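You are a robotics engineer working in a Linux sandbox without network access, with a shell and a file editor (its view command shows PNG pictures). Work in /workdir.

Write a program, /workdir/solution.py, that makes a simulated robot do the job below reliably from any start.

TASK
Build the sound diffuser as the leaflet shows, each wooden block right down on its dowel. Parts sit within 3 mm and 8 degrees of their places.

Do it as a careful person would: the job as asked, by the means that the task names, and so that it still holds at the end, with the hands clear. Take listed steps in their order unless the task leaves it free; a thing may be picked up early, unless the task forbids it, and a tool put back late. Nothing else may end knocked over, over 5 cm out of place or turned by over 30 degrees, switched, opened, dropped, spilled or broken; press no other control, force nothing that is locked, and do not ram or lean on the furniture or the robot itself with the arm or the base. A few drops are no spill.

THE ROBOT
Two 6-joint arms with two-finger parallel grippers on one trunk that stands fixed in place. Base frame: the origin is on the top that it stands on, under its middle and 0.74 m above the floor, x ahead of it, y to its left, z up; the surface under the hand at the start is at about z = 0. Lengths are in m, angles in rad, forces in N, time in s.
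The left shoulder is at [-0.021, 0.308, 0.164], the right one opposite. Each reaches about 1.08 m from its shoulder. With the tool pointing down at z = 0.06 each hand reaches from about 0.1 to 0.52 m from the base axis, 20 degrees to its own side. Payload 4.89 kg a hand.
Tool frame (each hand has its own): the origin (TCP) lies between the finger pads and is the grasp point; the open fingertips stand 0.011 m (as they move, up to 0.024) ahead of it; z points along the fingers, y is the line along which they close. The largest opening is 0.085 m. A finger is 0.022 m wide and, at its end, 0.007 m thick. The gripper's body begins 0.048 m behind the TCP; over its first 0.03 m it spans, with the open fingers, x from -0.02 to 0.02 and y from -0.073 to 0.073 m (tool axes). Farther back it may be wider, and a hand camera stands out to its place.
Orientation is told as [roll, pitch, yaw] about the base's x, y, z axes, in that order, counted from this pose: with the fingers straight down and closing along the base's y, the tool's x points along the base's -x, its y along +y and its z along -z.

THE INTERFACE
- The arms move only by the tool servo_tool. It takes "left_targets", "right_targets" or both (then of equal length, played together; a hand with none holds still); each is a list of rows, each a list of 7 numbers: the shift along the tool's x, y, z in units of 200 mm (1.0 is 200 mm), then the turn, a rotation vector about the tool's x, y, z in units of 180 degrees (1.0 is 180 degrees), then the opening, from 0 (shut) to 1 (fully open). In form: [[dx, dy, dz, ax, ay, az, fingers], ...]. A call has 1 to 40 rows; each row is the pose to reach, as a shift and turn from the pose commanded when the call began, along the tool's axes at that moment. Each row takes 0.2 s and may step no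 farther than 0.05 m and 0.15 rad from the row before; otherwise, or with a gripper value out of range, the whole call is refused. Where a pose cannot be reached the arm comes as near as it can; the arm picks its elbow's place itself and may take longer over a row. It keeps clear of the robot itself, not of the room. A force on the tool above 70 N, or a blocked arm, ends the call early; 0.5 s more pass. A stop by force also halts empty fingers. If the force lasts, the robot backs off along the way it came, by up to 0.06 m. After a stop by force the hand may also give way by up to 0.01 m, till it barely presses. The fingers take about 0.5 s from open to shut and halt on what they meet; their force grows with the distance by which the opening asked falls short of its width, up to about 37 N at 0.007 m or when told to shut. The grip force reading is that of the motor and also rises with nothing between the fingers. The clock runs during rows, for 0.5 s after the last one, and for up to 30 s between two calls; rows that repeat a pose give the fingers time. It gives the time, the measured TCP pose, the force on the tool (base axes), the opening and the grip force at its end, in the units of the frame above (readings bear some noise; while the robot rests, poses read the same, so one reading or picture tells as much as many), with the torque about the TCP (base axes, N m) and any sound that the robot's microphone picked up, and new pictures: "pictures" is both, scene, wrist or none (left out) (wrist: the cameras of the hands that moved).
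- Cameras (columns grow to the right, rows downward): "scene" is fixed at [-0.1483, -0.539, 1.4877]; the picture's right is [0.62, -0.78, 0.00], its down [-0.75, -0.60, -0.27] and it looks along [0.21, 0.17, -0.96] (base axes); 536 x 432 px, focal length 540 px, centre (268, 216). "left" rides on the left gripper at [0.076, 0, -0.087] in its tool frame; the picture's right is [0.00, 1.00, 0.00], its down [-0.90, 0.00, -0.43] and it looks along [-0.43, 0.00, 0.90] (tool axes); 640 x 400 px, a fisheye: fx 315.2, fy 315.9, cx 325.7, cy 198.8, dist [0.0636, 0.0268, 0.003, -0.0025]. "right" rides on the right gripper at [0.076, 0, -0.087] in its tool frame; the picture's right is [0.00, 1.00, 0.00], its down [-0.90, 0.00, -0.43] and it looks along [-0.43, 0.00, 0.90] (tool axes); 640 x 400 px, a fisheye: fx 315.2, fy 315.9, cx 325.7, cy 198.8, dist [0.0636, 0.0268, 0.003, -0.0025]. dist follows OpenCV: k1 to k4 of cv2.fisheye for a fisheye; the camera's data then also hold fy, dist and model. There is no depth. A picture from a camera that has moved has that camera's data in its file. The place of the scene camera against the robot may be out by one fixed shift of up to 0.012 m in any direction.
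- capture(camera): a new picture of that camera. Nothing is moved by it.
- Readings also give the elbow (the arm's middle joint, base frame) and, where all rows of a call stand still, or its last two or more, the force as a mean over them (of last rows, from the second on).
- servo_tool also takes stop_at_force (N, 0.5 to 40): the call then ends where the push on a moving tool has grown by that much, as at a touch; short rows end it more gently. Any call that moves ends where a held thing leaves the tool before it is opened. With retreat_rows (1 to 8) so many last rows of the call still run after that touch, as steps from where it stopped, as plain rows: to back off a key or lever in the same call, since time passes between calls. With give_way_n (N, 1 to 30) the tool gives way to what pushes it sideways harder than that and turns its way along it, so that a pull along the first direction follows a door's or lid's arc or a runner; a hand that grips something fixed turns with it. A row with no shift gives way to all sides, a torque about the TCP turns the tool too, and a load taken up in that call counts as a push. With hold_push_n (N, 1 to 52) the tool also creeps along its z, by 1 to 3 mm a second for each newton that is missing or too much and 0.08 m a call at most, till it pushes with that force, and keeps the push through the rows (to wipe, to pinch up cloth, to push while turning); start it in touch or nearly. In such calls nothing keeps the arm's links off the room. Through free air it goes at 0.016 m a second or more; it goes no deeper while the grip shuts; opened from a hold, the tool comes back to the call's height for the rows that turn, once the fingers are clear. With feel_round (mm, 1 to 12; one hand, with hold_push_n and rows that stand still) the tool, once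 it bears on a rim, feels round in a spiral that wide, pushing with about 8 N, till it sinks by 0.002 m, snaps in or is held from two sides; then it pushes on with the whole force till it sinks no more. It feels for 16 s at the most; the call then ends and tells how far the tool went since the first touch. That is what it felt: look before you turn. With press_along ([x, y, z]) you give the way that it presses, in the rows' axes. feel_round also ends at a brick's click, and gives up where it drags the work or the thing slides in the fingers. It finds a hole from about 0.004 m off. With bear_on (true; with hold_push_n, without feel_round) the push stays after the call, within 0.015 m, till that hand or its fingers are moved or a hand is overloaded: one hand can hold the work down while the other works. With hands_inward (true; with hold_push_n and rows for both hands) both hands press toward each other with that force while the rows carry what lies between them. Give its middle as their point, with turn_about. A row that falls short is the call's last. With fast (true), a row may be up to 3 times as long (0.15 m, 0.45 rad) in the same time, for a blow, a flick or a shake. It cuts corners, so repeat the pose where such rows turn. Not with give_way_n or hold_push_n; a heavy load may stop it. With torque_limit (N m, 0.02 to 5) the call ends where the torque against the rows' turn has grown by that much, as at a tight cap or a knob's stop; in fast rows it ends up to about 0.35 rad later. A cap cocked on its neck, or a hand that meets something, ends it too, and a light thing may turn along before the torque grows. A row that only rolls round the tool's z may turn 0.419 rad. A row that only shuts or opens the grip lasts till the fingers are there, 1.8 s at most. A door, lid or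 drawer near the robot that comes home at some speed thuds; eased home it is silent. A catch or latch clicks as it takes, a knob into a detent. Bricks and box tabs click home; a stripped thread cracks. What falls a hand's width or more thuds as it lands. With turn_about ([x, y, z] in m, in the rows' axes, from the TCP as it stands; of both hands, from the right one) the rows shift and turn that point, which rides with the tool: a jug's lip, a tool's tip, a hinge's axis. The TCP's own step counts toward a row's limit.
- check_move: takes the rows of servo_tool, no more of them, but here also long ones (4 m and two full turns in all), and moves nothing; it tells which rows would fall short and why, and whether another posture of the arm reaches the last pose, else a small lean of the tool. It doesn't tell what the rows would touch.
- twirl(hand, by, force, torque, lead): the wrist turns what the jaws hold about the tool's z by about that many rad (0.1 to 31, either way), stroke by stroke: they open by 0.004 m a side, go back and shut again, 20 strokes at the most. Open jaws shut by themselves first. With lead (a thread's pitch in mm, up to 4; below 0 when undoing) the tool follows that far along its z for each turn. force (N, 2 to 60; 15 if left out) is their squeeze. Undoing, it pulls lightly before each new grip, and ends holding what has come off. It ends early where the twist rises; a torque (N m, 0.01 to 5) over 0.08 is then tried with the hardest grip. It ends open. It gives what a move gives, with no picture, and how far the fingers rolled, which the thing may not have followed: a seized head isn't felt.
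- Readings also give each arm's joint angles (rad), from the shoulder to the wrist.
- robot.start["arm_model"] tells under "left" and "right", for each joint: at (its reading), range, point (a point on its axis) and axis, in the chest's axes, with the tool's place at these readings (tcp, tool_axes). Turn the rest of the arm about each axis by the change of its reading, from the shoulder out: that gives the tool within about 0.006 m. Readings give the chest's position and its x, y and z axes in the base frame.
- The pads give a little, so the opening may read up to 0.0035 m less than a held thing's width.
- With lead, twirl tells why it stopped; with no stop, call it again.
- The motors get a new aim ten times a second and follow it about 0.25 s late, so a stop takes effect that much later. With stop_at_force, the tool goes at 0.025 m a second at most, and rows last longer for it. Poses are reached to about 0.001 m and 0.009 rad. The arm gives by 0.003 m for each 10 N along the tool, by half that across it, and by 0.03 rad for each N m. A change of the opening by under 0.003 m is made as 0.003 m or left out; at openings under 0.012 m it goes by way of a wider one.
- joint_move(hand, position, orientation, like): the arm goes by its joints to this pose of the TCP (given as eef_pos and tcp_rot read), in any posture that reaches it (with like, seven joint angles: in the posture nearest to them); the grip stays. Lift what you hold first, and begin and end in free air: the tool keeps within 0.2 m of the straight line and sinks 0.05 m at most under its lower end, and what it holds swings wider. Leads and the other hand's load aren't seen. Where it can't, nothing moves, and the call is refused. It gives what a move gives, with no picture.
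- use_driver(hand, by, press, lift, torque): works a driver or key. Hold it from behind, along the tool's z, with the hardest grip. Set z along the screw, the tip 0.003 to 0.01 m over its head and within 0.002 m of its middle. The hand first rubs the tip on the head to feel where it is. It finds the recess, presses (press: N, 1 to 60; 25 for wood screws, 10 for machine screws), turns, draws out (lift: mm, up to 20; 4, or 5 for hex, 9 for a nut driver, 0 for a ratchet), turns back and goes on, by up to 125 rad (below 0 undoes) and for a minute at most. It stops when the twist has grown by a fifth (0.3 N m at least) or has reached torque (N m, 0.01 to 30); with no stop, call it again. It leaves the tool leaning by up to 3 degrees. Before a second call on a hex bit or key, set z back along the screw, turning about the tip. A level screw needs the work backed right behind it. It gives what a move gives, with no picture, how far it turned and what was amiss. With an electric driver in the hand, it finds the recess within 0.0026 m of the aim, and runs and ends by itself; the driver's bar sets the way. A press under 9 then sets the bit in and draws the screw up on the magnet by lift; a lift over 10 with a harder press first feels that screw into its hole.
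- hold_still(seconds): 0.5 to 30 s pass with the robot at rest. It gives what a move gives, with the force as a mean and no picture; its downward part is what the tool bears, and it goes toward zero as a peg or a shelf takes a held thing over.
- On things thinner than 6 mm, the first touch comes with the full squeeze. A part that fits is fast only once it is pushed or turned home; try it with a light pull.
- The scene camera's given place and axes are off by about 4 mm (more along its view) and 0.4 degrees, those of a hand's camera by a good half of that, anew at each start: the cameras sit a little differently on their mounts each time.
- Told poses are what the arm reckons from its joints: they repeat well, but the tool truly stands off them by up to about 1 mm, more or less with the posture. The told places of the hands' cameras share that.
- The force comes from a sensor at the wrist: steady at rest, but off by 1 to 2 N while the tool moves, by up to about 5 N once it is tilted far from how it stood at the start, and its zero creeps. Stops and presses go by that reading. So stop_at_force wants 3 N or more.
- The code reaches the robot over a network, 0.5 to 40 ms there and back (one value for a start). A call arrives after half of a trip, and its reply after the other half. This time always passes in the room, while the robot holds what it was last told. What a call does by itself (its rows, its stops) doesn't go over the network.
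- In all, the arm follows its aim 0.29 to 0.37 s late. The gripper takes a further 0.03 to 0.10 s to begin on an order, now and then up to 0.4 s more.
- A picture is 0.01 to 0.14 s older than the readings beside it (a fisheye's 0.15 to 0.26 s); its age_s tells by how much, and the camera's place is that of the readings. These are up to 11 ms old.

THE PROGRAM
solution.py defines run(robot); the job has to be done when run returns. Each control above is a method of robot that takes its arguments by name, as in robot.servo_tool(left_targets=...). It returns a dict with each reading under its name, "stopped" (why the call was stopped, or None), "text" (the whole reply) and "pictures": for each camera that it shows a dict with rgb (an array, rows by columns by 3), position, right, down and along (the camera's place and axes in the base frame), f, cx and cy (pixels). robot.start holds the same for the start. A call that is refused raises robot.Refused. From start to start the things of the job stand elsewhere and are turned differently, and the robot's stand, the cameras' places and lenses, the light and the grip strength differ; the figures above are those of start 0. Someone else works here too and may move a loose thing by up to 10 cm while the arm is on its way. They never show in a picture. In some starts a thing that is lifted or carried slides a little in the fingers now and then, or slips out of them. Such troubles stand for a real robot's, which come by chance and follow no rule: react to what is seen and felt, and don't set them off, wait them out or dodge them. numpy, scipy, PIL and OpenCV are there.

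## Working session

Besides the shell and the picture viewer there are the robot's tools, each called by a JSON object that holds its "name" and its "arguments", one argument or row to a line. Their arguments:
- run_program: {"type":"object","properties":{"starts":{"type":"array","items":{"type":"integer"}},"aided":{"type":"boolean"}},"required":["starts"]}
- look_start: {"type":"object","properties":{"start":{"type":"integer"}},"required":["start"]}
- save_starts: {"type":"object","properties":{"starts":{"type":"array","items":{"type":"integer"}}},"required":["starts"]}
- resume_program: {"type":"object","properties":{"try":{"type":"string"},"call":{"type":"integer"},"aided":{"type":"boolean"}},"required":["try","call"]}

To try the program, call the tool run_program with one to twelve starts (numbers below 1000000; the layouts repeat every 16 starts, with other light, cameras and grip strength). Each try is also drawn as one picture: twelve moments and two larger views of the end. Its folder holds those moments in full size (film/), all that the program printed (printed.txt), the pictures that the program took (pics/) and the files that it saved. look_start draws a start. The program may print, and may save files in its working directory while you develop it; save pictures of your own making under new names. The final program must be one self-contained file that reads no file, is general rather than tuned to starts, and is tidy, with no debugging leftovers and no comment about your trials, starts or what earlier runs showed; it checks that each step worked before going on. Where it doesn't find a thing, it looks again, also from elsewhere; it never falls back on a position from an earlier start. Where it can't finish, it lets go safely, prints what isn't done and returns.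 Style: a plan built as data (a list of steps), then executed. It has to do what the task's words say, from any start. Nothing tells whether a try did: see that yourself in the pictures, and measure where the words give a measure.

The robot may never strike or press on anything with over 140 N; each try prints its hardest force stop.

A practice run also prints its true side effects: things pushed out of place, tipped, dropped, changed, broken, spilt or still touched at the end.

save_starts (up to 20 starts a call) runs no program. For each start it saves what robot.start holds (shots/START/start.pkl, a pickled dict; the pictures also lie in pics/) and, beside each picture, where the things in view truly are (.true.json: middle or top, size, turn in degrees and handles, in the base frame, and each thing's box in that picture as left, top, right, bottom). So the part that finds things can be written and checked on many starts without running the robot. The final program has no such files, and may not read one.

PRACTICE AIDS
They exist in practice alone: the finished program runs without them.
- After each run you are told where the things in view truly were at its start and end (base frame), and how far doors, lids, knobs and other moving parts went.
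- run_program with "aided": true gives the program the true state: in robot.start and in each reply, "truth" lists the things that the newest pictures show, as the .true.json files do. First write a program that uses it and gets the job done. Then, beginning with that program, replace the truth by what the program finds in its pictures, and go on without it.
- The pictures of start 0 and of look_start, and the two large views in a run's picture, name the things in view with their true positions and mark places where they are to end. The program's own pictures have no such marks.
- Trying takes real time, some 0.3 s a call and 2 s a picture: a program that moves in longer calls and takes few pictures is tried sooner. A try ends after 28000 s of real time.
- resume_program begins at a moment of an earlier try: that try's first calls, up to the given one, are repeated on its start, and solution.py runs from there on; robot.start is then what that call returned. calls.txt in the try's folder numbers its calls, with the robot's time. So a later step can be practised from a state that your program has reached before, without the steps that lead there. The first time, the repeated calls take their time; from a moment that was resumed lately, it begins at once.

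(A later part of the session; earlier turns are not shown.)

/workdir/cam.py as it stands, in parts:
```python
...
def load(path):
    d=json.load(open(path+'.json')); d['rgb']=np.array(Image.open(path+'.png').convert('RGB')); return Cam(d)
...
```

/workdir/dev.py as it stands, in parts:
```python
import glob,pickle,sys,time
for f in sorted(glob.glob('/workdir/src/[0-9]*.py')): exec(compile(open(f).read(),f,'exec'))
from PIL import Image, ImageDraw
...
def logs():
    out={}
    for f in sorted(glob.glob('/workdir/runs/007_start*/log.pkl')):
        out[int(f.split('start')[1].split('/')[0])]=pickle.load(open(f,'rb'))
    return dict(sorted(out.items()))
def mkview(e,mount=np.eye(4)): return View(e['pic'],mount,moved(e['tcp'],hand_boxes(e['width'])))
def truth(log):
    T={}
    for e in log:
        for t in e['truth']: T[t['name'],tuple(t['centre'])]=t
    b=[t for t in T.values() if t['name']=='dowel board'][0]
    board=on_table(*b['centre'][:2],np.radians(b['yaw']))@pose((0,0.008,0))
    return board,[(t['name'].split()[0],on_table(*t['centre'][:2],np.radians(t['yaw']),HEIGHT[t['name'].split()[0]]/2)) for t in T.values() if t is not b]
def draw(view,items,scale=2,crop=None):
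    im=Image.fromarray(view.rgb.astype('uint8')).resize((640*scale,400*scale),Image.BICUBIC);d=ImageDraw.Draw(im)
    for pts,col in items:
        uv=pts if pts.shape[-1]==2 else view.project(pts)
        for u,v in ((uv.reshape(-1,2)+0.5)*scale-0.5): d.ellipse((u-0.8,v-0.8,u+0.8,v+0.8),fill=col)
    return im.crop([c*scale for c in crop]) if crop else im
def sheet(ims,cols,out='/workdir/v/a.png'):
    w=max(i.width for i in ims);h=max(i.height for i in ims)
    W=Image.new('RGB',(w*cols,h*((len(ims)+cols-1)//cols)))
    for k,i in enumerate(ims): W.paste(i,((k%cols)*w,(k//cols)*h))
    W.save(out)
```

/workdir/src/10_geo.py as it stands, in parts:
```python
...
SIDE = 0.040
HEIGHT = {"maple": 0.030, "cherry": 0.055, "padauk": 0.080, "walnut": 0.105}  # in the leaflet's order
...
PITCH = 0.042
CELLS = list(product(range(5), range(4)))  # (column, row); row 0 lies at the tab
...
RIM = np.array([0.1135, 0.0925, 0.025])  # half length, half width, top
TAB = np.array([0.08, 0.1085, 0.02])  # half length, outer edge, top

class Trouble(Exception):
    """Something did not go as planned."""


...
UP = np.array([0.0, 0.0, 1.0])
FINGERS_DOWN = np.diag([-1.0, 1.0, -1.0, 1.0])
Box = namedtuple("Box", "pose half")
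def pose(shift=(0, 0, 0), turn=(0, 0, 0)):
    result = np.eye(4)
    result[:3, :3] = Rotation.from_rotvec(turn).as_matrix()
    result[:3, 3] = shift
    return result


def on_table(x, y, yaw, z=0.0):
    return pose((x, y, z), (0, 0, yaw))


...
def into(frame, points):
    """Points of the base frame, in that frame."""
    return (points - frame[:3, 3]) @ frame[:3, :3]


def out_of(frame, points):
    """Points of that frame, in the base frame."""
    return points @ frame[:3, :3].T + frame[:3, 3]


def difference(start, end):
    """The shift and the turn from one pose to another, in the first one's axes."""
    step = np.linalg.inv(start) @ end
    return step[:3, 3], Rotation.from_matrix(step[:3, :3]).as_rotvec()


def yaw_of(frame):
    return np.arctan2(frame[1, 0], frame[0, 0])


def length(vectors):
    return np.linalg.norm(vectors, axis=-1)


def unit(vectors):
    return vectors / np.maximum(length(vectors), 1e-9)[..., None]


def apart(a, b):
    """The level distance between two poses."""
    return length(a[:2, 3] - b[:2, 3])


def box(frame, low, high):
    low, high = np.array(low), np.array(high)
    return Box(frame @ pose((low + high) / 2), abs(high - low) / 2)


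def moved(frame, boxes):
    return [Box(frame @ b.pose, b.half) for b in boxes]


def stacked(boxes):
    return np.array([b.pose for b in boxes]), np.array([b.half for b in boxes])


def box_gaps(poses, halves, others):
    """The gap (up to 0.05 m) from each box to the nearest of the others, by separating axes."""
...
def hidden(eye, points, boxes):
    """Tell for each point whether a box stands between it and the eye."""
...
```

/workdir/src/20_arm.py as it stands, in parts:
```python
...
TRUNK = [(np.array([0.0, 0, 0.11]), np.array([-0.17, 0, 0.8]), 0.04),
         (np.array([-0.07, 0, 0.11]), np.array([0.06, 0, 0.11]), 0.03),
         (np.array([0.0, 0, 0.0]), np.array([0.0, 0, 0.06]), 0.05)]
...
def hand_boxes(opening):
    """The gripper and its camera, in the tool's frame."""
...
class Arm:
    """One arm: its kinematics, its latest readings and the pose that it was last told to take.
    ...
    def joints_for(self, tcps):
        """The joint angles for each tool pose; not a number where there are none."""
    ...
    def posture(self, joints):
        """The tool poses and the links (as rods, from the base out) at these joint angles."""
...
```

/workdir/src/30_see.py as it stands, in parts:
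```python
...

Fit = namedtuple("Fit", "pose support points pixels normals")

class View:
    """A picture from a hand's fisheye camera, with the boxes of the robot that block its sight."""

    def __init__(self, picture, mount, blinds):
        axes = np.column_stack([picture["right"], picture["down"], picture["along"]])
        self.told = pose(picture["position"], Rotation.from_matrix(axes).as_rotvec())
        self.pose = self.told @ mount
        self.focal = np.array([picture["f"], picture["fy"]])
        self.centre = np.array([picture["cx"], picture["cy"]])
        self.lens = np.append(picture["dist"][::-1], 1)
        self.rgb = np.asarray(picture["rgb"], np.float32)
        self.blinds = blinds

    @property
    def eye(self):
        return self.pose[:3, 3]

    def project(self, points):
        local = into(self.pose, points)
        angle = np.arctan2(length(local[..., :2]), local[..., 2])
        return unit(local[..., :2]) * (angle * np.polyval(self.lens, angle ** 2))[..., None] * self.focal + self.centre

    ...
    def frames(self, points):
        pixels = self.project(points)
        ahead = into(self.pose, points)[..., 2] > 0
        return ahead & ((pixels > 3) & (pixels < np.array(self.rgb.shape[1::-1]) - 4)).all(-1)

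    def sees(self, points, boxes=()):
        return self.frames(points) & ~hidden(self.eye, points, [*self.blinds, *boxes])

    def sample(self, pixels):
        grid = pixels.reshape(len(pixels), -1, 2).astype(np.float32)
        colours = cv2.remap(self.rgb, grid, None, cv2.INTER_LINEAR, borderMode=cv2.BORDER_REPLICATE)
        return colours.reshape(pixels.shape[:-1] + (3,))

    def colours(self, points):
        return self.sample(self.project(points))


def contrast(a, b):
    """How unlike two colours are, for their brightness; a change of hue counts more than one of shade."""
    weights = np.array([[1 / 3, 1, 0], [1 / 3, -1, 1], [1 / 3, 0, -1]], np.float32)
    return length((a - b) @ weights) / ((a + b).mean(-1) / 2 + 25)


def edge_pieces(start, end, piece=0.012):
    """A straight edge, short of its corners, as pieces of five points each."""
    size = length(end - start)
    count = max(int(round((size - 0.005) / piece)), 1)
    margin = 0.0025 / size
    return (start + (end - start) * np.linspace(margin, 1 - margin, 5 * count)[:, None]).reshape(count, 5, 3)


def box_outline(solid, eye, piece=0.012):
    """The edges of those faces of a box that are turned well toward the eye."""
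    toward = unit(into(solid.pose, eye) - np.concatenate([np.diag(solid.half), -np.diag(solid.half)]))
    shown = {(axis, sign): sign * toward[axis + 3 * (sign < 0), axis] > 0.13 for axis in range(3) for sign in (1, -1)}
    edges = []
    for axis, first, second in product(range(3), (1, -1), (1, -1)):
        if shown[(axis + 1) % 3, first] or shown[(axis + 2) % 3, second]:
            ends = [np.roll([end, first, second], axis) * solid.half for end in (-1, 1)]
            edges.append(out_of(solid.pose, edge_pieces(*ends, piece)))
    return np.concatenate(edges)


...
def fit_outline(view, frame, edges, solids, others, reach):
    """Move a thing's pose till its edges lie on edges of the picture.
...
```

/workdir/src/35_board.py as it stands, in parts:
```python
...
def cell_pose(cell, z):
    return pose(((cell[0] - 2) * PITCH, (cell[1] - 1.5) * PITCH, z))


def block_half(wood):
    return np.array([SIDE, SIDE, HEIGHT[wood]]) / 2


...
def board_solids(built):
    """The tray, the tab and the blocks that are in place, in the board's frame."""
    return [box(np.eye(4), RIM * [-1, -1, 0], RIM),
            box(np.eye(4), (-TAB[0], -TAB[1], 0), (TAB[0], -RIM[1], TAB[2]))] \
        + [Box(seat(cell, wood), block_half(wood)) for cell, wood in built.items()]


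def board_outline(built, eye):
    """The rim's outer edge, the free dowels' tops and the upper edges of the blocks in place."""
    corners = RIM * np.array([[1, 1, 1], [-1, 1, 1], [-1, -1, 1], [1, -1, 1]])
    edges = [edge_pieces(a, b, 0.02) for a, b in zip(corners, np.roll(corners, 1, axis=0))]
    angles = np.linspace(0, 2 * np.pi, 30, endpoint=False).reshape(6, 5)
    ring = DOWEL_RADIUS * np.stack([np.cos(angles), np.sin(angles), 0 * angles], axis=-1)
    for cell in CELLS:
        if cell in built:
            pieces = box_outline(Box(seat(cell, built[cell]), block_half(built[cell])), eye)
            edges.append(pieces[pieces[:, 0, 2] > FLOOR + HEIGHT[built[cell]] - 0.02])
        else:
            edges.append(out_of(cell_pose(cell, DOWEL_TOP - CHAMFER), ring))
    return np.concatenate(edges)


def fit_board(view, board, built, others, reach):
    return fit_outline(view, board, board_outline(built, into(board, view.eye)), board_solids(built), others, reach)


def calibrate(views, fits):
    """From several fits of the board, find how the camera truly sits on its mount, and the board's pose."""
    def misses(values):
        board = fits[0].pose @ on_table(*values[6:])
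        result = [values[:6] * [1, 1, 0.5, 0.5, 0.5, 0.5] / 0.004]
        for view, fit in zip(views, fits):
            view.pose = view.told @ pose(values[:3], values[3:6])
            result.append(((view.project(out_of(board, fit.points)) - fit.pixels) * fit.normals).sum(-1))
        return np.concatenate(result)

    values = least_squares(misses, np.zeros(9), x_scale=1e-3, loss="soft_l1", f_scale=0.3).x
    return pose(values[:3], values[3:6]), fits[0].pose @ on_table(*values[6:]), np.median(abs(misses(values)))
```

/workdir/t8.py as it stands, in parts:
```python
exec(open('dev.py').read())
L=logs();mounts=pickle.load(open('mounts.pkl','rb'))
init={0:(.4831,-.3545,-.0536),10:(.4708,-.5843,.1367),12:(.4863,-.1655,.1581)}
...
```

View /workdir/v/a.png

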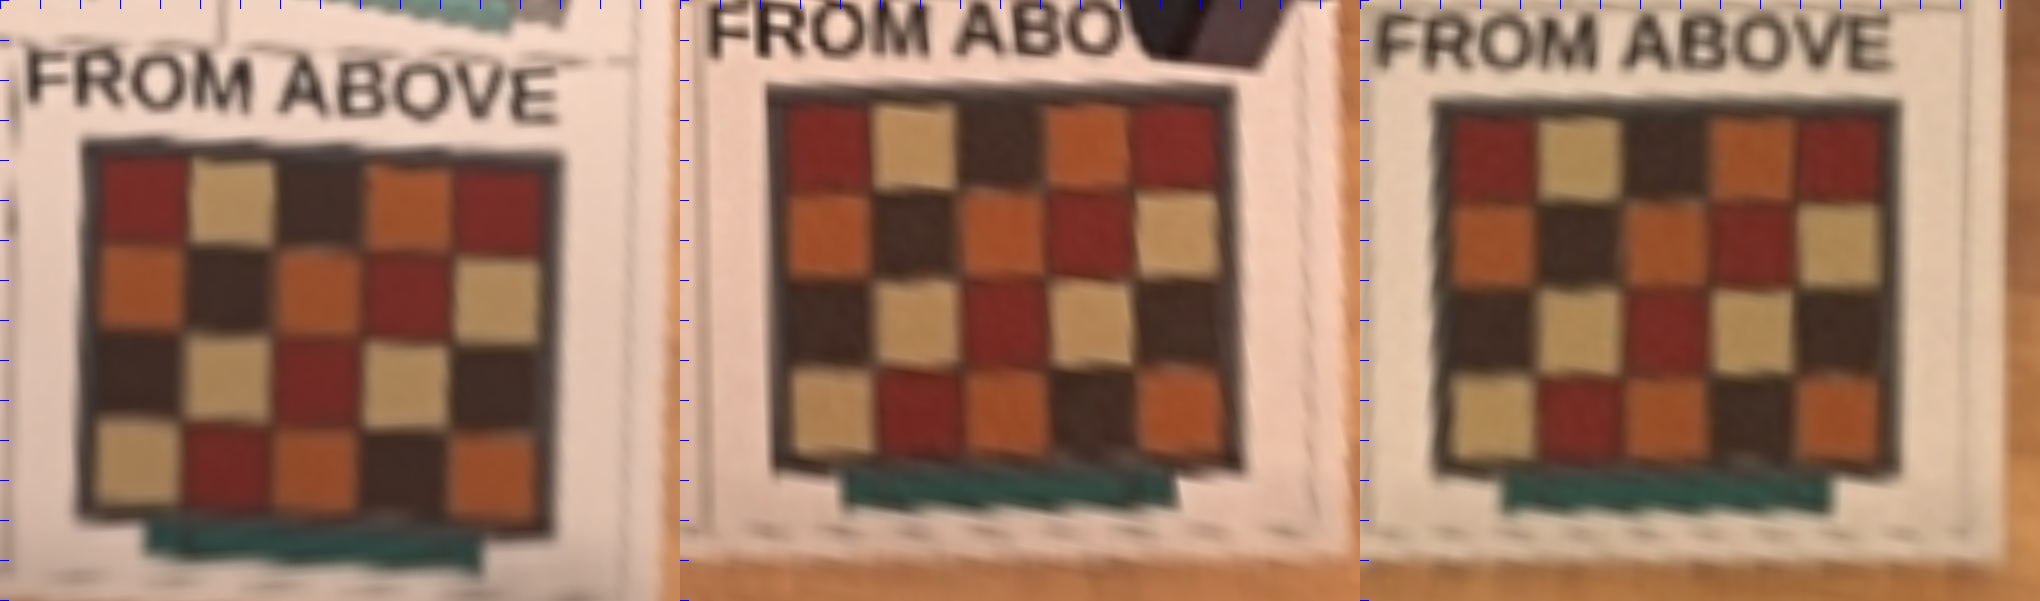

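```bash
cd /workdir && python3 - <<'E'
s=open('src/30_see.py').read()
s=s.replace('''        return self.sample(self.project(points))
''','''        return self.sample(self.project(points))


def level_grid(centre, radius, z, step):
    axis = np.arange(-radius, radius, step)
    return np.stack(np.broadcast_arrays(centre[0] + axis, centre[1] + axis[:, None], z), axis=-1)


def tint(colours):
    """Red against green, green against blue, and brightness, as logarithms."""
    red, green, blue = np.moveaxis(np.log(colours + 4), -1, 0)
    return np.stack([red - green, green - blue, np.log(colours.mean(-1) + 4)], axis=-1)
''')
s=s.replace('''def box_outline(''','''def ring_pieces(corners, piece):
    return np.concatenate([edge_pieces(a, b, piece) for a, b in zip(corners, np.roll(corners, 1, axis=0))])


def box_outline(''')
open('src/30_see.py','w').write(s)
s=open('src/10_geo.py').read()
s=s.replace('''FINGERS_DOWN =''','''CORNERS = np.array([[1, 1, 1], [-1, 1, 1], [-1, -1, 1], [1, -1, 1]])
FINGERS_DOWN =''')
s=s.replace('''

class Trouble''','''
# The leaflet's frame: on the bench under its view from above, x to the reader's right.
PAGE = ((-0.337, 0.0, -0.15), (0.084, 0.30, 0.0))  # with the stand behind it
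PAGE_LEAN = 0.525
PRINT_HEIGHT = 0.072  # of the printed board's middle, along the page
PRINT_SCALE = 0.514


class Trouble''',1)
open('src/10_geo.py','w').write(s)
s=open('src/35_board.py').read()
s=s.replace('''    corners = RIM * np.array([[1, 1, 1], [-1, 1, 1], [-1, -1, 1], [1, -1, 1]])
    edges = [edge_pieces(a, b, 0.02) for a, b in zip(corners, np.roll(corners, 1, axis=0))]
''','''    edges = [ring_pieces(RIM * CORNERS, 0.02)]
''')
s=s.replace('''def calibrate(''','''def tab_poses(view, half_length):
    """Where a teal tab of this size may lie: x along it, either way round, also if an end is hidden."""
    points = level_grid(view.eye, 0.6, TAB[2], 0.002)
    red, green, blue = np.moveaxis(view.colours(points), -1, 0)
    labels, _ = ndimage.label(view.frames(points) & (green > 1.2 * red + 4) & (green > 0.85 * blue))
    for number in np.nonzero(np.bincount(labels.ravel())[1:] > 40)[0] + 1:
        centre, size, degrees = cv2.minAreaRect(points[labels == number][:, :2].astype(np.float32))
        missing = half_length - max(size) / 2
        if -0.01 < missing < 0.6 * half_length and min(size) < 0.04:
            yaw = np.radians(degrees + 90 * (size[1] > size[0]))
            for turn, shift in product((0, np.pi), (0,) if missing < 0.006 else (-missing, 0, missing)):
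                yield on_table(*centre, yaw + turn) @ pose((shift, 0, 0))


def find_board(view, built):
    """The board's pose, if the picture shows it."""
    guesses = [tab @ pose((0, (RIM[1] + TAB[1]) / 2, 0)) for tab in tab_poses(view, TAB[0])]
    fits = [fit_board(view, guess, built, [], (0.008, 0.008, 0, 0, 0, 0.06)) for guess in guesses]
    fits = [fit for fit in fits if fit.support > 0.65 and len(fit.points) > 60]
    return max(fits, key=lambda fit: fit.support).pose if fits else None


def calibrate(''')
s+='''# ------------------------------------------------------------------ the leaflet

INKS = {"maple": (0.08, 0.32, -0.38), "cherry": (0.53, 0.47, -0.74),
        "padauk": (0.85, 0.05, -1.1), "walnut": (0.17, 0.05, -1.3)}  # tints against the paper's
Leaflet = namedtuple("Leaflet", "solid pattern")


def find_leaflet(view, others):
    """Find the leaflet by its view from above and read the wood of each cell, if the picture shows it."""
    page = pose(turn=(np.pi / 2 - PAGE_LEAN, 0, 0))

    def printed(points):
        return out_of(page, points * [PRINT_SCALE, PRINT_SCALE, 0] + [0, PRINT_HEIGHT, 0])

    middles = np.array([cell_pose(cell, 0)[:3, 3] for cell in CELLS])
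    squares = [ring_pieces(middle + CORNERS * PITCH / 2, PITCH) for middle in middles]
    edges = printed(np.concatenate([ring_pieces(RIM * CORNERS, 0.02), *squares]))
    tab = printed(np.array([0, -(RIM[1] + TAB[1]) / 2, 0]))
    for guess in tab_poses(view, TAB[0] * PRINT_SCALE):
        guess = guess @ pose((0, -tab[1], 0))
        if into(guess @ page, view.eye)[2] < 0.1:
            continue
        fit = fit_outline(view, guess, edges, [], others, (0.006, 0.008, 0, 0, 0, 0.12))
        spots = out_of(fit.pose, printed(middles[:, None] + CORNERS * PITCH / 5))
        margin = out_of(fit.pose, printed(CORNERS * [RIM[0] + 0.012, PITCH, 0]))
        if fit.support < 0.7 or not view.sees(spots, others).all():
            continue
        tints = tint(view.colours(spots)) - np.median(tint(view.colours(margin)), axis=0)
        misses = length((np.median(tints, axis=1)[:, None] - np.array(list(INKS.values()))) * [1, 1, 0.6])
        nearest, second = np.sort(misses)[:, :2].T
        if (nearest < 0.6 * second).all():
            woods = [list(INKS)[n] for n in misses.argmin(axis=1)]
            return Leaflet(box(fit.pose @ page, *PAGE), dict(zip(CELLS, woods)))
    return None


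'''
open('src/35_board.py','w').write(s)
s=open('src/10_geo.py').read()
s=s.replace('''def stacked(boxes):
    return np.array([b.pose for b in boxes]), np.array([b.half for b in boxes])''','''def stacked(boxes):
    return np.array([b.pose for b in boxes]).reshape(-1, 4, 4), np.array([b.half for b in boxes]).reshape(-1, 3)''')
open('src/10_geo.py','w').write(s)
E
cat > t9.py <<'E'
exec(open('dev.py').read().replace("exec(compile(open(f).read(),f,'exec'))","exec(compile(open(f).read().replace('        if (nearest <','        DBG.append((np.median(tints,axis=1),fit.support,(nearest/second).max()))\\n        if (nearest <'),f,'exec'))"))
DBG=[]
L=logs();mounts=pickle.load(open('mounts.pkl','rb'))
pat='MPCWC WMPMW CWCPM PMWCP'.split()
for s,log in L.items():
    board,blocks=truth(log);out=[];out2=[];t=time.time()
    for e in log:
        v=mkview(e);b=find_board(v,{})
        out.append('-' if b is None else '%.0f'%(apart(b,board)*1000)+('!' if abs(difference(b,board)[1][2])>.05 else ''))
        v=mkview(e,mounts.get((s,e['side']),[np.eye(4)])[0]);l=find_leaflet(v,[])
        out2.append('-' if l is None else '%s(%.3f,%.3f,%.2f)'%('' if all(l.pattern[c][0].upper()==pat[c[1]][c[0]] for c in CELLS) else 'BAD',*l.solid.pose[:2,3],yaw_of(l.solid.pose)+np.pi/2))
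    print(s,' '.join(out),'|',' '.join(out2),round((time.time()-t)/len(log),2))
print([(round(float(d[1]),2),round(float(d[2]),2)) for d in DBG])
for w in 'MCPW':
    a=np.array([d[0][i] for d in DBG if d[1]>.8 and d[2]<.9 for i,c in enumerate(CELLS) if pat[c[1]][c[0]]==w]);print(w,np.median(a,0),a.std(0))
E
python3 t9.py
```

```text
0 2 - - 1 2 - - 3 7 - - - 3 - 48 - 3 3 3 4 | - - - - - (0.617,-0.369,-0.09) - - - - - (0.618,-0.368,-0.09) - (0.616,-0.371,-0.09) - - - - - - 0.39
2 1 - - 1 1 - - 1 - - - - 3 - 40 - 2 3 3 3 | - - - - - (0.639,-0.297,0.17) - - - (0.641,-0.295,0.17) - - - - - - - - - - 0.39
5 4 4 2 3 4 4 3 7 - - 4 - 3 6 43 4 4 3 | - - (0.621,-0.305,-0.16) (0.625,-0.308,-0.18) - - - - - - - - (0.619,-0.305,-0.16) - - (0.621,-0.304,-0.16) (0.623,-0.306,-0.17) - 0.37
6 4 2 1 2 1 - - 3 - - - - 2 - - 1 1 2 1 | (0.565,-0.038,-0.03) - - - - (0.564,-0.038,-0.03) - - - - (0.565,-0.038,-0.03) (0.565,-0.038,-0.03) - (0.562,-0.036,-0.02) - - - - - 0.43
10 4 - 3 - 3 - - 4 3 - 4 3 5 4 - - | - - - - (0.609,-0.568,0.13) (0.608,-0.568,0.13) - - - (0.609,-0.564,0.13) - (0.608,-0.567,0.13) - - - - 0.29
11 5 4 4 3 3 4 5 3 5 - - 3 6 6 - - 2 1 2 1 | - - - - - - - - - - - - - - - - - - - - 0.34
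12 1 0 1 1 1 2 - 6 - - - 2 - - 2 2 0 2 | (0.625,-0.146,0.17) - - - - (0.627,-0.145,0.17) - - - (0.629,-0.146,0.16) - - (0.624,-0.146,0.16) - - - - - 0.41
14 4 4 3 4 1 - - 2 - - 4 - 3 - - - - - - | - - (0.603,0.105,0.13) (0.606,0.104,0.13) - (0.602,0.106,0.14) - - - - - (0.601,0.108,0.14) - (0.602,0.105,0.14) - - (0.603,0.104,0.13) (0.607,0.102,0.12) - 0.42
[(0.93, 0.2), (0.72, 0.77), (0.84, 0.65), (0.93, 0.18), (0.82, 0.83), (0.92, 0.25), (0.71, 0.97), (0.93, 0.18), (0.94, 0.22), (0.75, 0.97), (0.94, 0.13), (0.89, 0.23), (0.93, 0.35), (0.97, 0.14), (0.9, 0.17), (0.91, 0.23), (0.94, 0.22), (0.93, 0.37), (0.93, 0.24), (0.77, 0.83), (0.91, 0.24), (0.74, 0.89), (0.96, 0.18), (0.7, 1.0), (0.92, 0.21), (0.96, 0.2), (0.71, 0.94), (0.96, 0.2), (0.75, 0.77), (0.95, 0.21), (0.95, 0.19), (0.92, 0.3), (0.84, 0.81), (0.92, 0.21), (0.91, 0.15), (0.94, 0.16), (0.93, 0.16), (0.93, 0.16), (0.94, 0.27), (0.93, 0.28), (0.94, 0.22)]
M [ 0.1076  0.2851 -0.3929] [0.1019 0.078  0.1032]
C [ 0.4982  0.4519 -0.7452] [0.1147 0.1205 0.1309]
P [ 0.7695  0.0307 -1.0385] [0.1742 0.0592 0.2662]
W [ 0.192   0.057  -1.3015] [0.0652 0.0543 0.3252]
```

```bash
cd /workdir && cat > t2.py <<'E'
exec(open('dev.py').read())
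L=logs()
ims=[]
for s,k in ((11,0),(11,5),(11,6),(2,0),(10,0),(14,0)):
    v=mkview(L[s][k]);ims.append(draw(v,[(out_of(p,np.array([[x,0,.02] for x in np.linspace(-.04,.04,5)])),'lime') for p in tab_poses(v,TAB[0]*PRINT_SCALE)],1).rotate(180))
sheet(ims,2)
E
python3 t2.py
```

```text
(no output)
```

View /workdir/v/a.png

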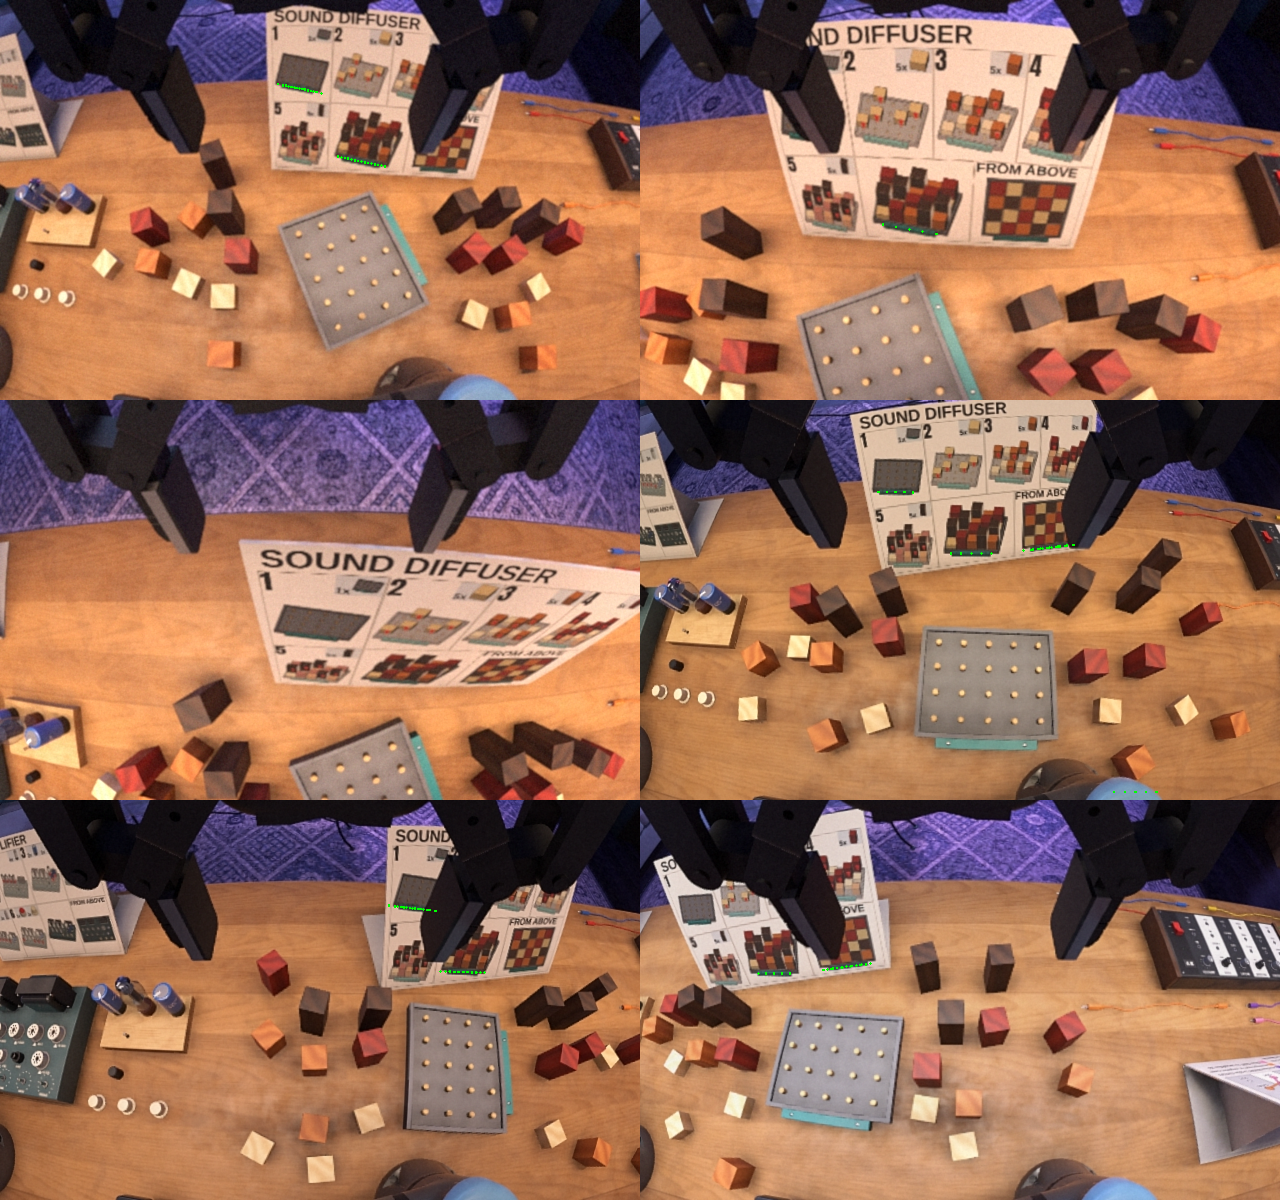

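```bash
cd /workdir && python3 - <<'E'
s=open('src/30_see.py').read()
s=s.replace('''        self.blinds = blinds

''','''        self.blinds = blinds
        bench = level_grid((BENCH_MIDDLE, self.eye[1]), 0.4, 0.0, 0.015)[:, 13:-13].reshape(-1, 3)
        shown = self.sees(bench, things)
        self.bench = np.median(tint(self.colours(bench[shown] if shown.any() else bench)), axis=0)

''').replace("def __init__(self, picture, mount, blinds):","def __init__(self, picture, mount, blinds, things):")
s=s.replace('''        return self.sample(self.project(points))
''','''        return self.sample(self.project(points))

    def tints(self, points):
        """Tints against the bench's, which takes out the light and the camera's cast."""
        return tint(self.colours(points)) - self.bench
''')
s=s.replace('Fit = namedtuple(','BENCH_MIDDLE = 0.27  # ahead of the robot\nFit = namedtuple(')
open('src/30_see.py','w').write(s)
s=open('src/35_board.py').read()
a=s.index("    red, green, blue = np.moveaxis(view.colours(points)");b=s.index("def find_board")
s=s[:a]+'''    tints = view.tints(points)
    for limit in (-0.55, -0.42, -0.32):
        labels, _ = ndimage.label(view.frames(points) & (tints[..., 0] < limit) & (tints[..., 1] > -0.65))
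        for number in np.nonzero(np.bincount(labels.ravel())[1:] > 40)[0] + 1:
            centre, size, degrees = cv2.minAreaRect(points[labels == number][:, :2].astype(np.float32))
            missing = half_length - max(size) / 2
            if -0.01 < missing < 0.6 * half_length and min(size) < 0.04:
                yaw = np.radians(degrees + 90 * (size[1] > size[0]))
                for turn, shift in product((0, np.pi), (0,) if missing < 0.006 else (-missing, 0, missing)):
                    yield on_table(*centre, yaw + turn) @ pose((shift, 0, 0))


'''+s[b:]
s=s.replace("fit.support > 0.65 and len(fit.points) > 60","fit.support > 0.85 and len(fit.points) > 60").replace("fit.support < 0.7 or","fit.support < 0.85 or").replace("nearest < 0.6 * second","nearest < 0.55 * second")
s=s.replace('"maple": (0.08, 0.32, -0.38), "cherry": (0.53, 0.47, -0.74)','"maple": (0.1, 0.3, -0.4), "cherry": (0.5, 0.45, -0.75)').replace('(0.85, 0.05, -1.1), "walnut": (0.17, 0.05, -1.3)','(0.8, 0.05, -1.05), "walnut": (0.2, 0.05, -1.3)')
open('src/35_board.py','w').write(s)
s=open('dev.py').read()
s=s.replace("def mkview(e,mount=np.eye(4)): return View(e['pic'],mount,moved(e['tcp'],hand_boxes(e['width'])))",
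'''class FakeRobot:
    def __init__(s,n): s.start=pickle.load(open(f'/workdir/shots/{n}/start.pkl','rb'))
ARMS={k:Arm(FakeRobot(0),k) for k in('left','right')}
def mkview(e,mount=np.eye(4),things=[]):
    a=ARMS[e['side']];o=ARMS['left' if e['side']=='right' else 'right']
    rods=a.posture(a.joints_for(e['tcp']))[1][:-1]+o.posture(np.array([-2.2,0,1.4,1.4,np.pi/2,-1.0]))[1]+TRUNK
    return View(e['pic'],mount,moved(e['tcp'],hand_boxes(e['width']))+[rod_box(*r) for r in rods],things)''')
open('dev.py','w').write(s)
s=open('src/10_geo.py').read()
s=s.replace('''def moved(''','''def rod_box(start, end, radius):
    """The box round a rod with rounded ends."""
    along = unit(end - start)
    across = unit(np.cross(along, np.eye(3)[np.argmin(abs(along))]))
    frame = pose((start + end) / 2)
    frame[:3, :3] = np.column_stack([across, np.cross(along, across), along])
    return Box(frame, np.array([0, 0, length(end - start) / 2]) + 0.9 * radius)


def moved(''')
open('src/10_geo.py','w').write(s)
E
cat > src/38_blocks.py <<'E'
# ------------------------------------------------------------------ the loose blocks

TOP_TINTS = {"maple": (-0.27, -0.17, 0.48), "cherry": (0.11, 0.07, 0.14),
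             "padauk": (0.42, -0.27, -0.13), "walnut": (-0.06, -0.25, -0.42)}
SIDE_TINTS = {"maple": (0.04, -0.04, -0.4), "cherry": (0.36, 0.24, -0.8),
              "padauk": (0.74, -0.12, -1.1), "walnut": (0.17, -0.07, -1.4)}
SHADOW = np.array([-0.15, -0.25, -0.8])  # what the hand's shadow adds to a tint
LYING = pose(turn=(0, np.pi / 2, 0))


@dataclass(eq=False)
class Block:
    """A loose block. Its frame lies in its middle, with z along its length."""
    wood: str
    pose: np.ndarray
    merit: float = 0.0  # how well the picture agreed
    distance: float = 1.0  # from the camera that measured it
    missing: bool = False

    @property
    def solid(self):
        return Box(self.pose, block_half(self.wood))

    @property
    def upright(self):
        return self.pose[2, 2] > 0.9


def tint_miss(tints, expected):
    """How far tints lie from the expected one, given that they may be in shadow."""
    off, weights = tints - expected, np.array([1, 1, 0.4])
    shade = np.clip((off * SHADOW) @ weights ** 2 / (SHADOW ** 2 @ weights ** 2), 0, 1.3)
    return length((off - shade[..., None] * SHADOW) * weights) + 0.08 * shade


def top_candidates(view, centre, radius, wood, lying):
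    """Poses at which the picture, laid flat at the height of such a block's top, shows a rectangle of its size."""
    step, height = 0.002, SIDE if lying else HEIGHT[wood]
    points = level_grid(centre, radius, height, step)
    colours = cv2.GaussianBlur(view.colours(points), (0, 0), 0.6)
    likely = view.frames(points) & (tint_miss(tint(cv2.blur(colours, (9, 9))) - view.bench, TOP_TINTS[wood]) < 0.3)
    rows, columns = np.nonzero(likely)
    if not len(rows):
        return []
    slopes = [cv2.Sobel(colours @ HUE_WEIGHTS, -1, *way, scale=0.25) / (colours.mean(-1, keepdims=True) + 25)
              for way in ((1, 0), (0, 1))]
    yaws = np.radians(np.arange(0, 180, 6))
    halves = np.array([HEIGHT[wood] if lying else SIDE, SIDE]) / 2 / step
    edges = []
    for yaw in yaws:
        across = length(slopes[0] * np.cos(yaw, dtype="f") + slopes[1] * np.sin(yaw, dtype="f"))
        along = length(slopes[1] * np.cos(yaw, dtype="f") - slopes[0] * np.sin(yaw, dtype="f"))
        edges.append(np.pad(np.maximum(across - along, 0) / (across + 0.06), 32))
    scores = []
    for n, yaw in enumerate(yaws if lying else yaws[:15]):
        sides = []
        for axis, sign in product((0, 1), (1, -1)):
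            normal = np.array([np.cos(yaw + axis * np.pi / 2), np.sin(yaw + axis * np.pi / 2)])
            spots = sign * halves[axis] * normal + np.linspace(-0.75, 0.75, 6)[:, None] * halves[1 - axis] * normal[::-1] * [-1, 1]
            strength = edges[(n + 15 * axis) % 30]
            sides.append(np.mean([strength[rows + dy, columns + dx] for dx, dy in np.rint(spots).astype(int) + 32], axis=0))
        scores.append((np.mean(sides, axis=0) + np.min(sides, axis=0)) / 2)
    best = np.zeros(likely.shape)
    best[likely] = np.max(scores, axis=0)
    peaks = ((best == ndimage.maximum_filter(best, 9)) & (best > 0.2))[likely]
    return [on_table(*point[:2], yaw, height / 2) @ (LYING if lying else np.eye(4))
            for point, yaw in zip(points[likely][peaks], yaws[np.argmax(scores, axis=0)[peaks]])]


def judge_block(view, wood, frame, others, reach=0.003):
    """Fit a block that rests on the bench to the picture, and tell how well edges and colours agree."""
    level = on_table(*frame[:2, 3], np.arctan2(-frame[0, 1], frame[1, 1]))
    solid = Box(np.linalg.inv(level) @ frame, block_half(wood))
    fit = fit_outline(view, level, box_outline(solid, into(level, view.eye)), [solid], others, (reach, reach, 0, 0, 0, 30 * reach))
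    frame, misses = fit.pose @ solid.pose, []
    for axis, sign in product(range(3), (1, -1)):
        spots = out_of(frame, np.roll(CORNERS[:, ::-1] * [sign, 0.55, 0.55], axis, axis=1) * solid.half)
        normal = sign * frame[:3, axis]
        shown = view.sees(spots, others)
        if normal[2] > 0.9 and shown.sum() < 3:
            return Block(wood, frame)
        if unit(view.eye - spots.mean(0)) @ normal > 0.2 and shown.any():
            expected = TOP_TINTS[wood] if normal[2] > 0.9 else SIDE_TINTS[wood]
            misses.append(tint_miss(view.tints(spots[shown]), expected).mean() * (1 if normal[2] > 0.9 else 0.6))
    return Block(wood, frame, fit.support - max(misses, default=1), length(view.eye - frame[:3, 3]))


def find_blocks(view, centre, radius, fixed, lying=False):
    """The blocks that the picture shows on the bench round this place, among the fixed things."""
    guesses = [(wood, frame) for wood in HEIGHT for flat in {False, lying}
               for frame in top_candidates(view, centre, radius, wood, flat)]
    waiting = [judge_block(view, wood, frame, fixed) for wood, frame in guesses if frame[0, 3] > -0.1]
    found = []
    for block in sorted(waiting, key=lambda block: -block.merit):
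        others = fixed + [other.solid for other in found]
        if block.merit > 0.25 and box_gaps(*stacked([block.solid]), others)[0] > -0.004:
            block = judge_block(view, block.wood, block.pose, others, 0.002)
            if block.merit > 0.5:
                found.append(block)
    return found


E
python3 - <<'E'
s=open('/workdir/src/30_see.py').read()
s=s.replace('''    weights = np.array([[1 / 3, 1, 0], [1 / 3, -1, 1], [1 / 3, 0, -1]], np.float32)
    return length((a - b) @ weights)''','''    return length((a - b) @ HUE_WEIGHTS)''').replace('Fit = namedtuple(','HUE_WEIGHTS = np.array([[1 / 3, 1, 0], [1 / 3, -1, 1], [1 / 3, 0, -1]], np.float32)\nFit = namedtuple(')
open('/workdir/src/30_see.py','w').write(s)
E
python3 t9.py | head -8 | cut -c1-250
cat > t10.py <<'E'
exec(open('dev.py').read())
L=logs();mounts=pickle.load(open('mounts.pkl','rb'))
COL=dict(maple='cyan',cherry='lime',padauk='yellow',walnut='white')
ims=[];W={}
for s,log in L.items():
    if len(sys.argv)>1 and str(s) not in sys.argv[1:]: continue
    board,blocks=truth(log);t=time.time()
    leaf=next(l for l in (find_leaflet(mkview(e,mounts.get((s,e['side']),[np.eye(4)])[0]),[]) for e in log) if l)
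    fixed=moved(mounts[s,'right'][1],board_solids({}))+[leaf.solid];allb=[];t=time.time();n=0
    for e in log:
        if e['tag'] not in('first','blocks'): continue
        v=mkview(e,mounts.get((s,e['side']),[np.eye(4)])[0],fixed);n+=1
        F=find_blocks(v,(0.27,v.eye[1]),0.4,fixed)
        for b in F:
            m=[c for c in allb if c[0].wood==b.wood and apart(c[0].pose,b.pose)<.01]
            (m[0].append(b) if m else allb.append([b]))
        if len(sys.argv)>1: ims.append(draw(v,[(box_outline(b.solid,v.eye),COL[b.wood]) for b in F],1))
    err=[min(apart(b.pose,p) for w,p in blocks if w==b.wood) for c in allb for b in c];err=np.array([e for e in err if e<.01])*1000
    print(s,{w:sum(c[0].wood==w for c in allb) for w in HEIGHT},'err med %.1f max %.1f'%(np.median(err),err.max()),'t/view %.1f'%((time.time()-t)/n),' '.join('%s%d:%.2f'%(c[0].wood[0],len(c),max(b.merit for b in c)) for c in sorted(allb,key=lambda c:max(b.merit for b in c))[:12]))
    W[s]=(mounts[s,'right'][1],leaf,[(b.wood,b.pose) for b in [max(c,key=lambda b:b.merit) for c in sorted(allb,key=lambda c:-sum(b.merit for b in c))[:20]]])
if ims: sheet(ims[:9],3)
else: pickle.dump({s:(w[0],tuple(w[1].solid),w[1].pattern,w[2]) for s,w in W.items()},open('worlds.pkl','wb'))
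E
python3 t10.py
```

```text
0 2 - - - 2 - - 3 - - - - 3 - - - 3 3 3 4 | - - - - - (0.617,-0.369,-0.09) - (0.617,-0.369,-0.09) - (0.619,-0.366,-0.09) - (0.618,-0.368,-0.09) - (0.616,-0.371,-0.09) - - - - - - 1.54
2 1 - - - 1 - - 1 - - - - 3 - 40 - 2 3 3 3 | - - - - - (0.639,-0.297,0.17) - (0.639,-0.297,0.17) - (0.641,-0.295,0.17) - - - (0.637,-0.297,0.17) - - - - - - 1.59
5 4 4 2 3 4 4 3 7 - - 4 - 3 6 43 4 4 3 | - - (0.621,-0.305,-0.16) (0.625,-0.308,-0.18) (0.621,-0.304,-0.17) - - - - - (0.623,-0.303,-0.17) - (0.619,-0.305,-0.16) - - (0.621,-0.304,-0.16) (0.623,-0.306,-0.17) - 1.53
6 4 2 1 2 1 - - 3 - - - - 2 - - 1 1 2 1 | (0.565,-0.038,-0.03) - - - - (0.564,-0.038,-0.03) - - - - (0.565,-0.038,-0.03) (0.565,-0.038,-0.03) - (0.562,-0.036,-0.02) - - - - - 1.38
10 4 - - - 3 2 - 4 3 - 4 3 5 4 - - | (0.607,-0.568,0.13) - - - (0.609,-0.568,0.13) (0.608,-0.568,0.13) - (0.607,-0.567,0.13) - (0.609,-0.564,0.13) - (0.608,-0.567,0.13) - (0.607,-0.569,0.13) - - 1.46
11 5 4 4 3 3 4 5 3 - - - 3 6 6 - - 2 1 2 1 | - - - - - (0.615,-0.384,-0.04) - (0.615,-0.385,-0.04) - (0.615,-0.381,-0.04) - (0.615,-0.384,-0.05) - (0.615,-0.382,-0.04) - - - - - - 1.55
12 1 - - - 1 2 - 6 - - - 2 - - 2 2 0 2 | (0.625,-0.146,0.17) - - - - (0.627,-0.145,0.17) - (0.628,-0.144,0.16) - (0.629,-0.146,0.16) - - (0.624,-0.146,0.16) - - - - - 1.46
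14 4 4 3 - 1 - - 2 - - 4 - 3 - - - - - - | - - (0.603,0.105,0.14) (0.606,0.104,0.13) - (0.602,0.106,0.14) - (0.600,0.106,0.14) - - - (0.601,0.108,0.14) - (0.602,0.105,0.14) - - (0.603,0.104,0.14) (0.607,0.102,0.12) - 1.36
0 {'maple': 8, 'cherry': 8, 'padauk': 5, 'walnut': 6} err med 0.9 max 2.5 t/view 3.3 w1:0.50 m1:0.50 m1:0.51 c1:0.51 m1:0.51 c1:0.51 c2:0.55 c2:0.86 m3:0.86 w4:0.87 p3:0.90 p4:0.90
2 {'maple': 10, 'cherry': 7, 'padauk': 5, 'walnut': 5} err med 1.1 max 3.2 t/view 3.3 c1:0.50 m1:0.52 c1:0.53 m1:0.55 m1:0.58 m1:0.66 m1:0.68 m2:0.82 p4:0.85 c3:0.87 p5:0.90 c5:0.90
5 {'maple': 12, 'cherry': 10, 'padauk': 5, 'walnut': 5} err med 1.7 max 6.0 t/view 3.4 m1:0.50 c1:0.50 m1:0.51 m1:0.52 c1:0.52 m1:0.53 m1:0.55 c1:0.57 m1:0.60 c1:0.63 m1:0.66 c1:0.71
6 {'maple': 6, 'cherry': 5, 'padauk': 5, 'walnut': 5} err med 1.3 max 3.5 t/view 3.0 m1:0.50 w4:0.81 p4:0.85 w4:0.86 w4:0.87 w4:0.87 p4:0.88 m2:0.90 c1:0.90 m3:0.91 p4:0.92 p3:0.92
10 {'maple': 8, 'cherry': 10, 'padauk': 5, 'walnut': 6} err med 0.9 max 2.2 t/view 3.4 m1:0.51 c2:0.52 m1:0.52 c1:0.52 w1:0.53 c1:0.55 m1:0.60 c1:0.64 c1:0.64 p4:0.86 m3:0.87 c2:0.88
11 {'maple': 13, 'cherry': 13, 'padauk': 5, 'walnut': 7} err med 1.9 max 3.8 t/view 3.5 c1:0.50 c1:0.50 c1:0.51 m1:0.51 c1:0.51 m1:0.52 c1:0.52 c1:0.52 m1:0.53 w1:0.53 c1:0.55 m1:0.59
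12 {'maple': 7, 'cherry': 6, 'padauk': 5, 'walnut': 7} err med 1.8 max 5.3 t/view 2.9 c1:0.53 m1:0.54 m1:0.56 w1:0.56 w1:0.64 p4:0.80 m1:0.87 m4:0.88 w3:0.89 w3:0.89 m3:0.90 c2:0.90
14 {'maple': 12, 'cherry': 8, 'padauk': 5, 'walnut': 6} err med 1.7 max 4.3 t/view 3.3 w1:0.50 m1:0.53 m1:0.53 m1:0.53 m1:0.55 m1:0.56 c1:0.61 c1:0.61 m1:0.61 m1:0.63 c1:0.73 p4:0.83
```

```bash
cd /workdir && python3 t10.py 11
```

```text
11 {'maple': 13, 'cherry': 13, 'padauk': 5, 'walnut': 7} err med 1.9 max 3.8 t/view 3.4 c1:0.50 c1:0.50 c1:0.51 m1:0.51 c1:0.51 m1:0.52 c1:0.52 c1:0.52 m1:0.53 w1:0.53 c1:0.55 m1:0.59
```

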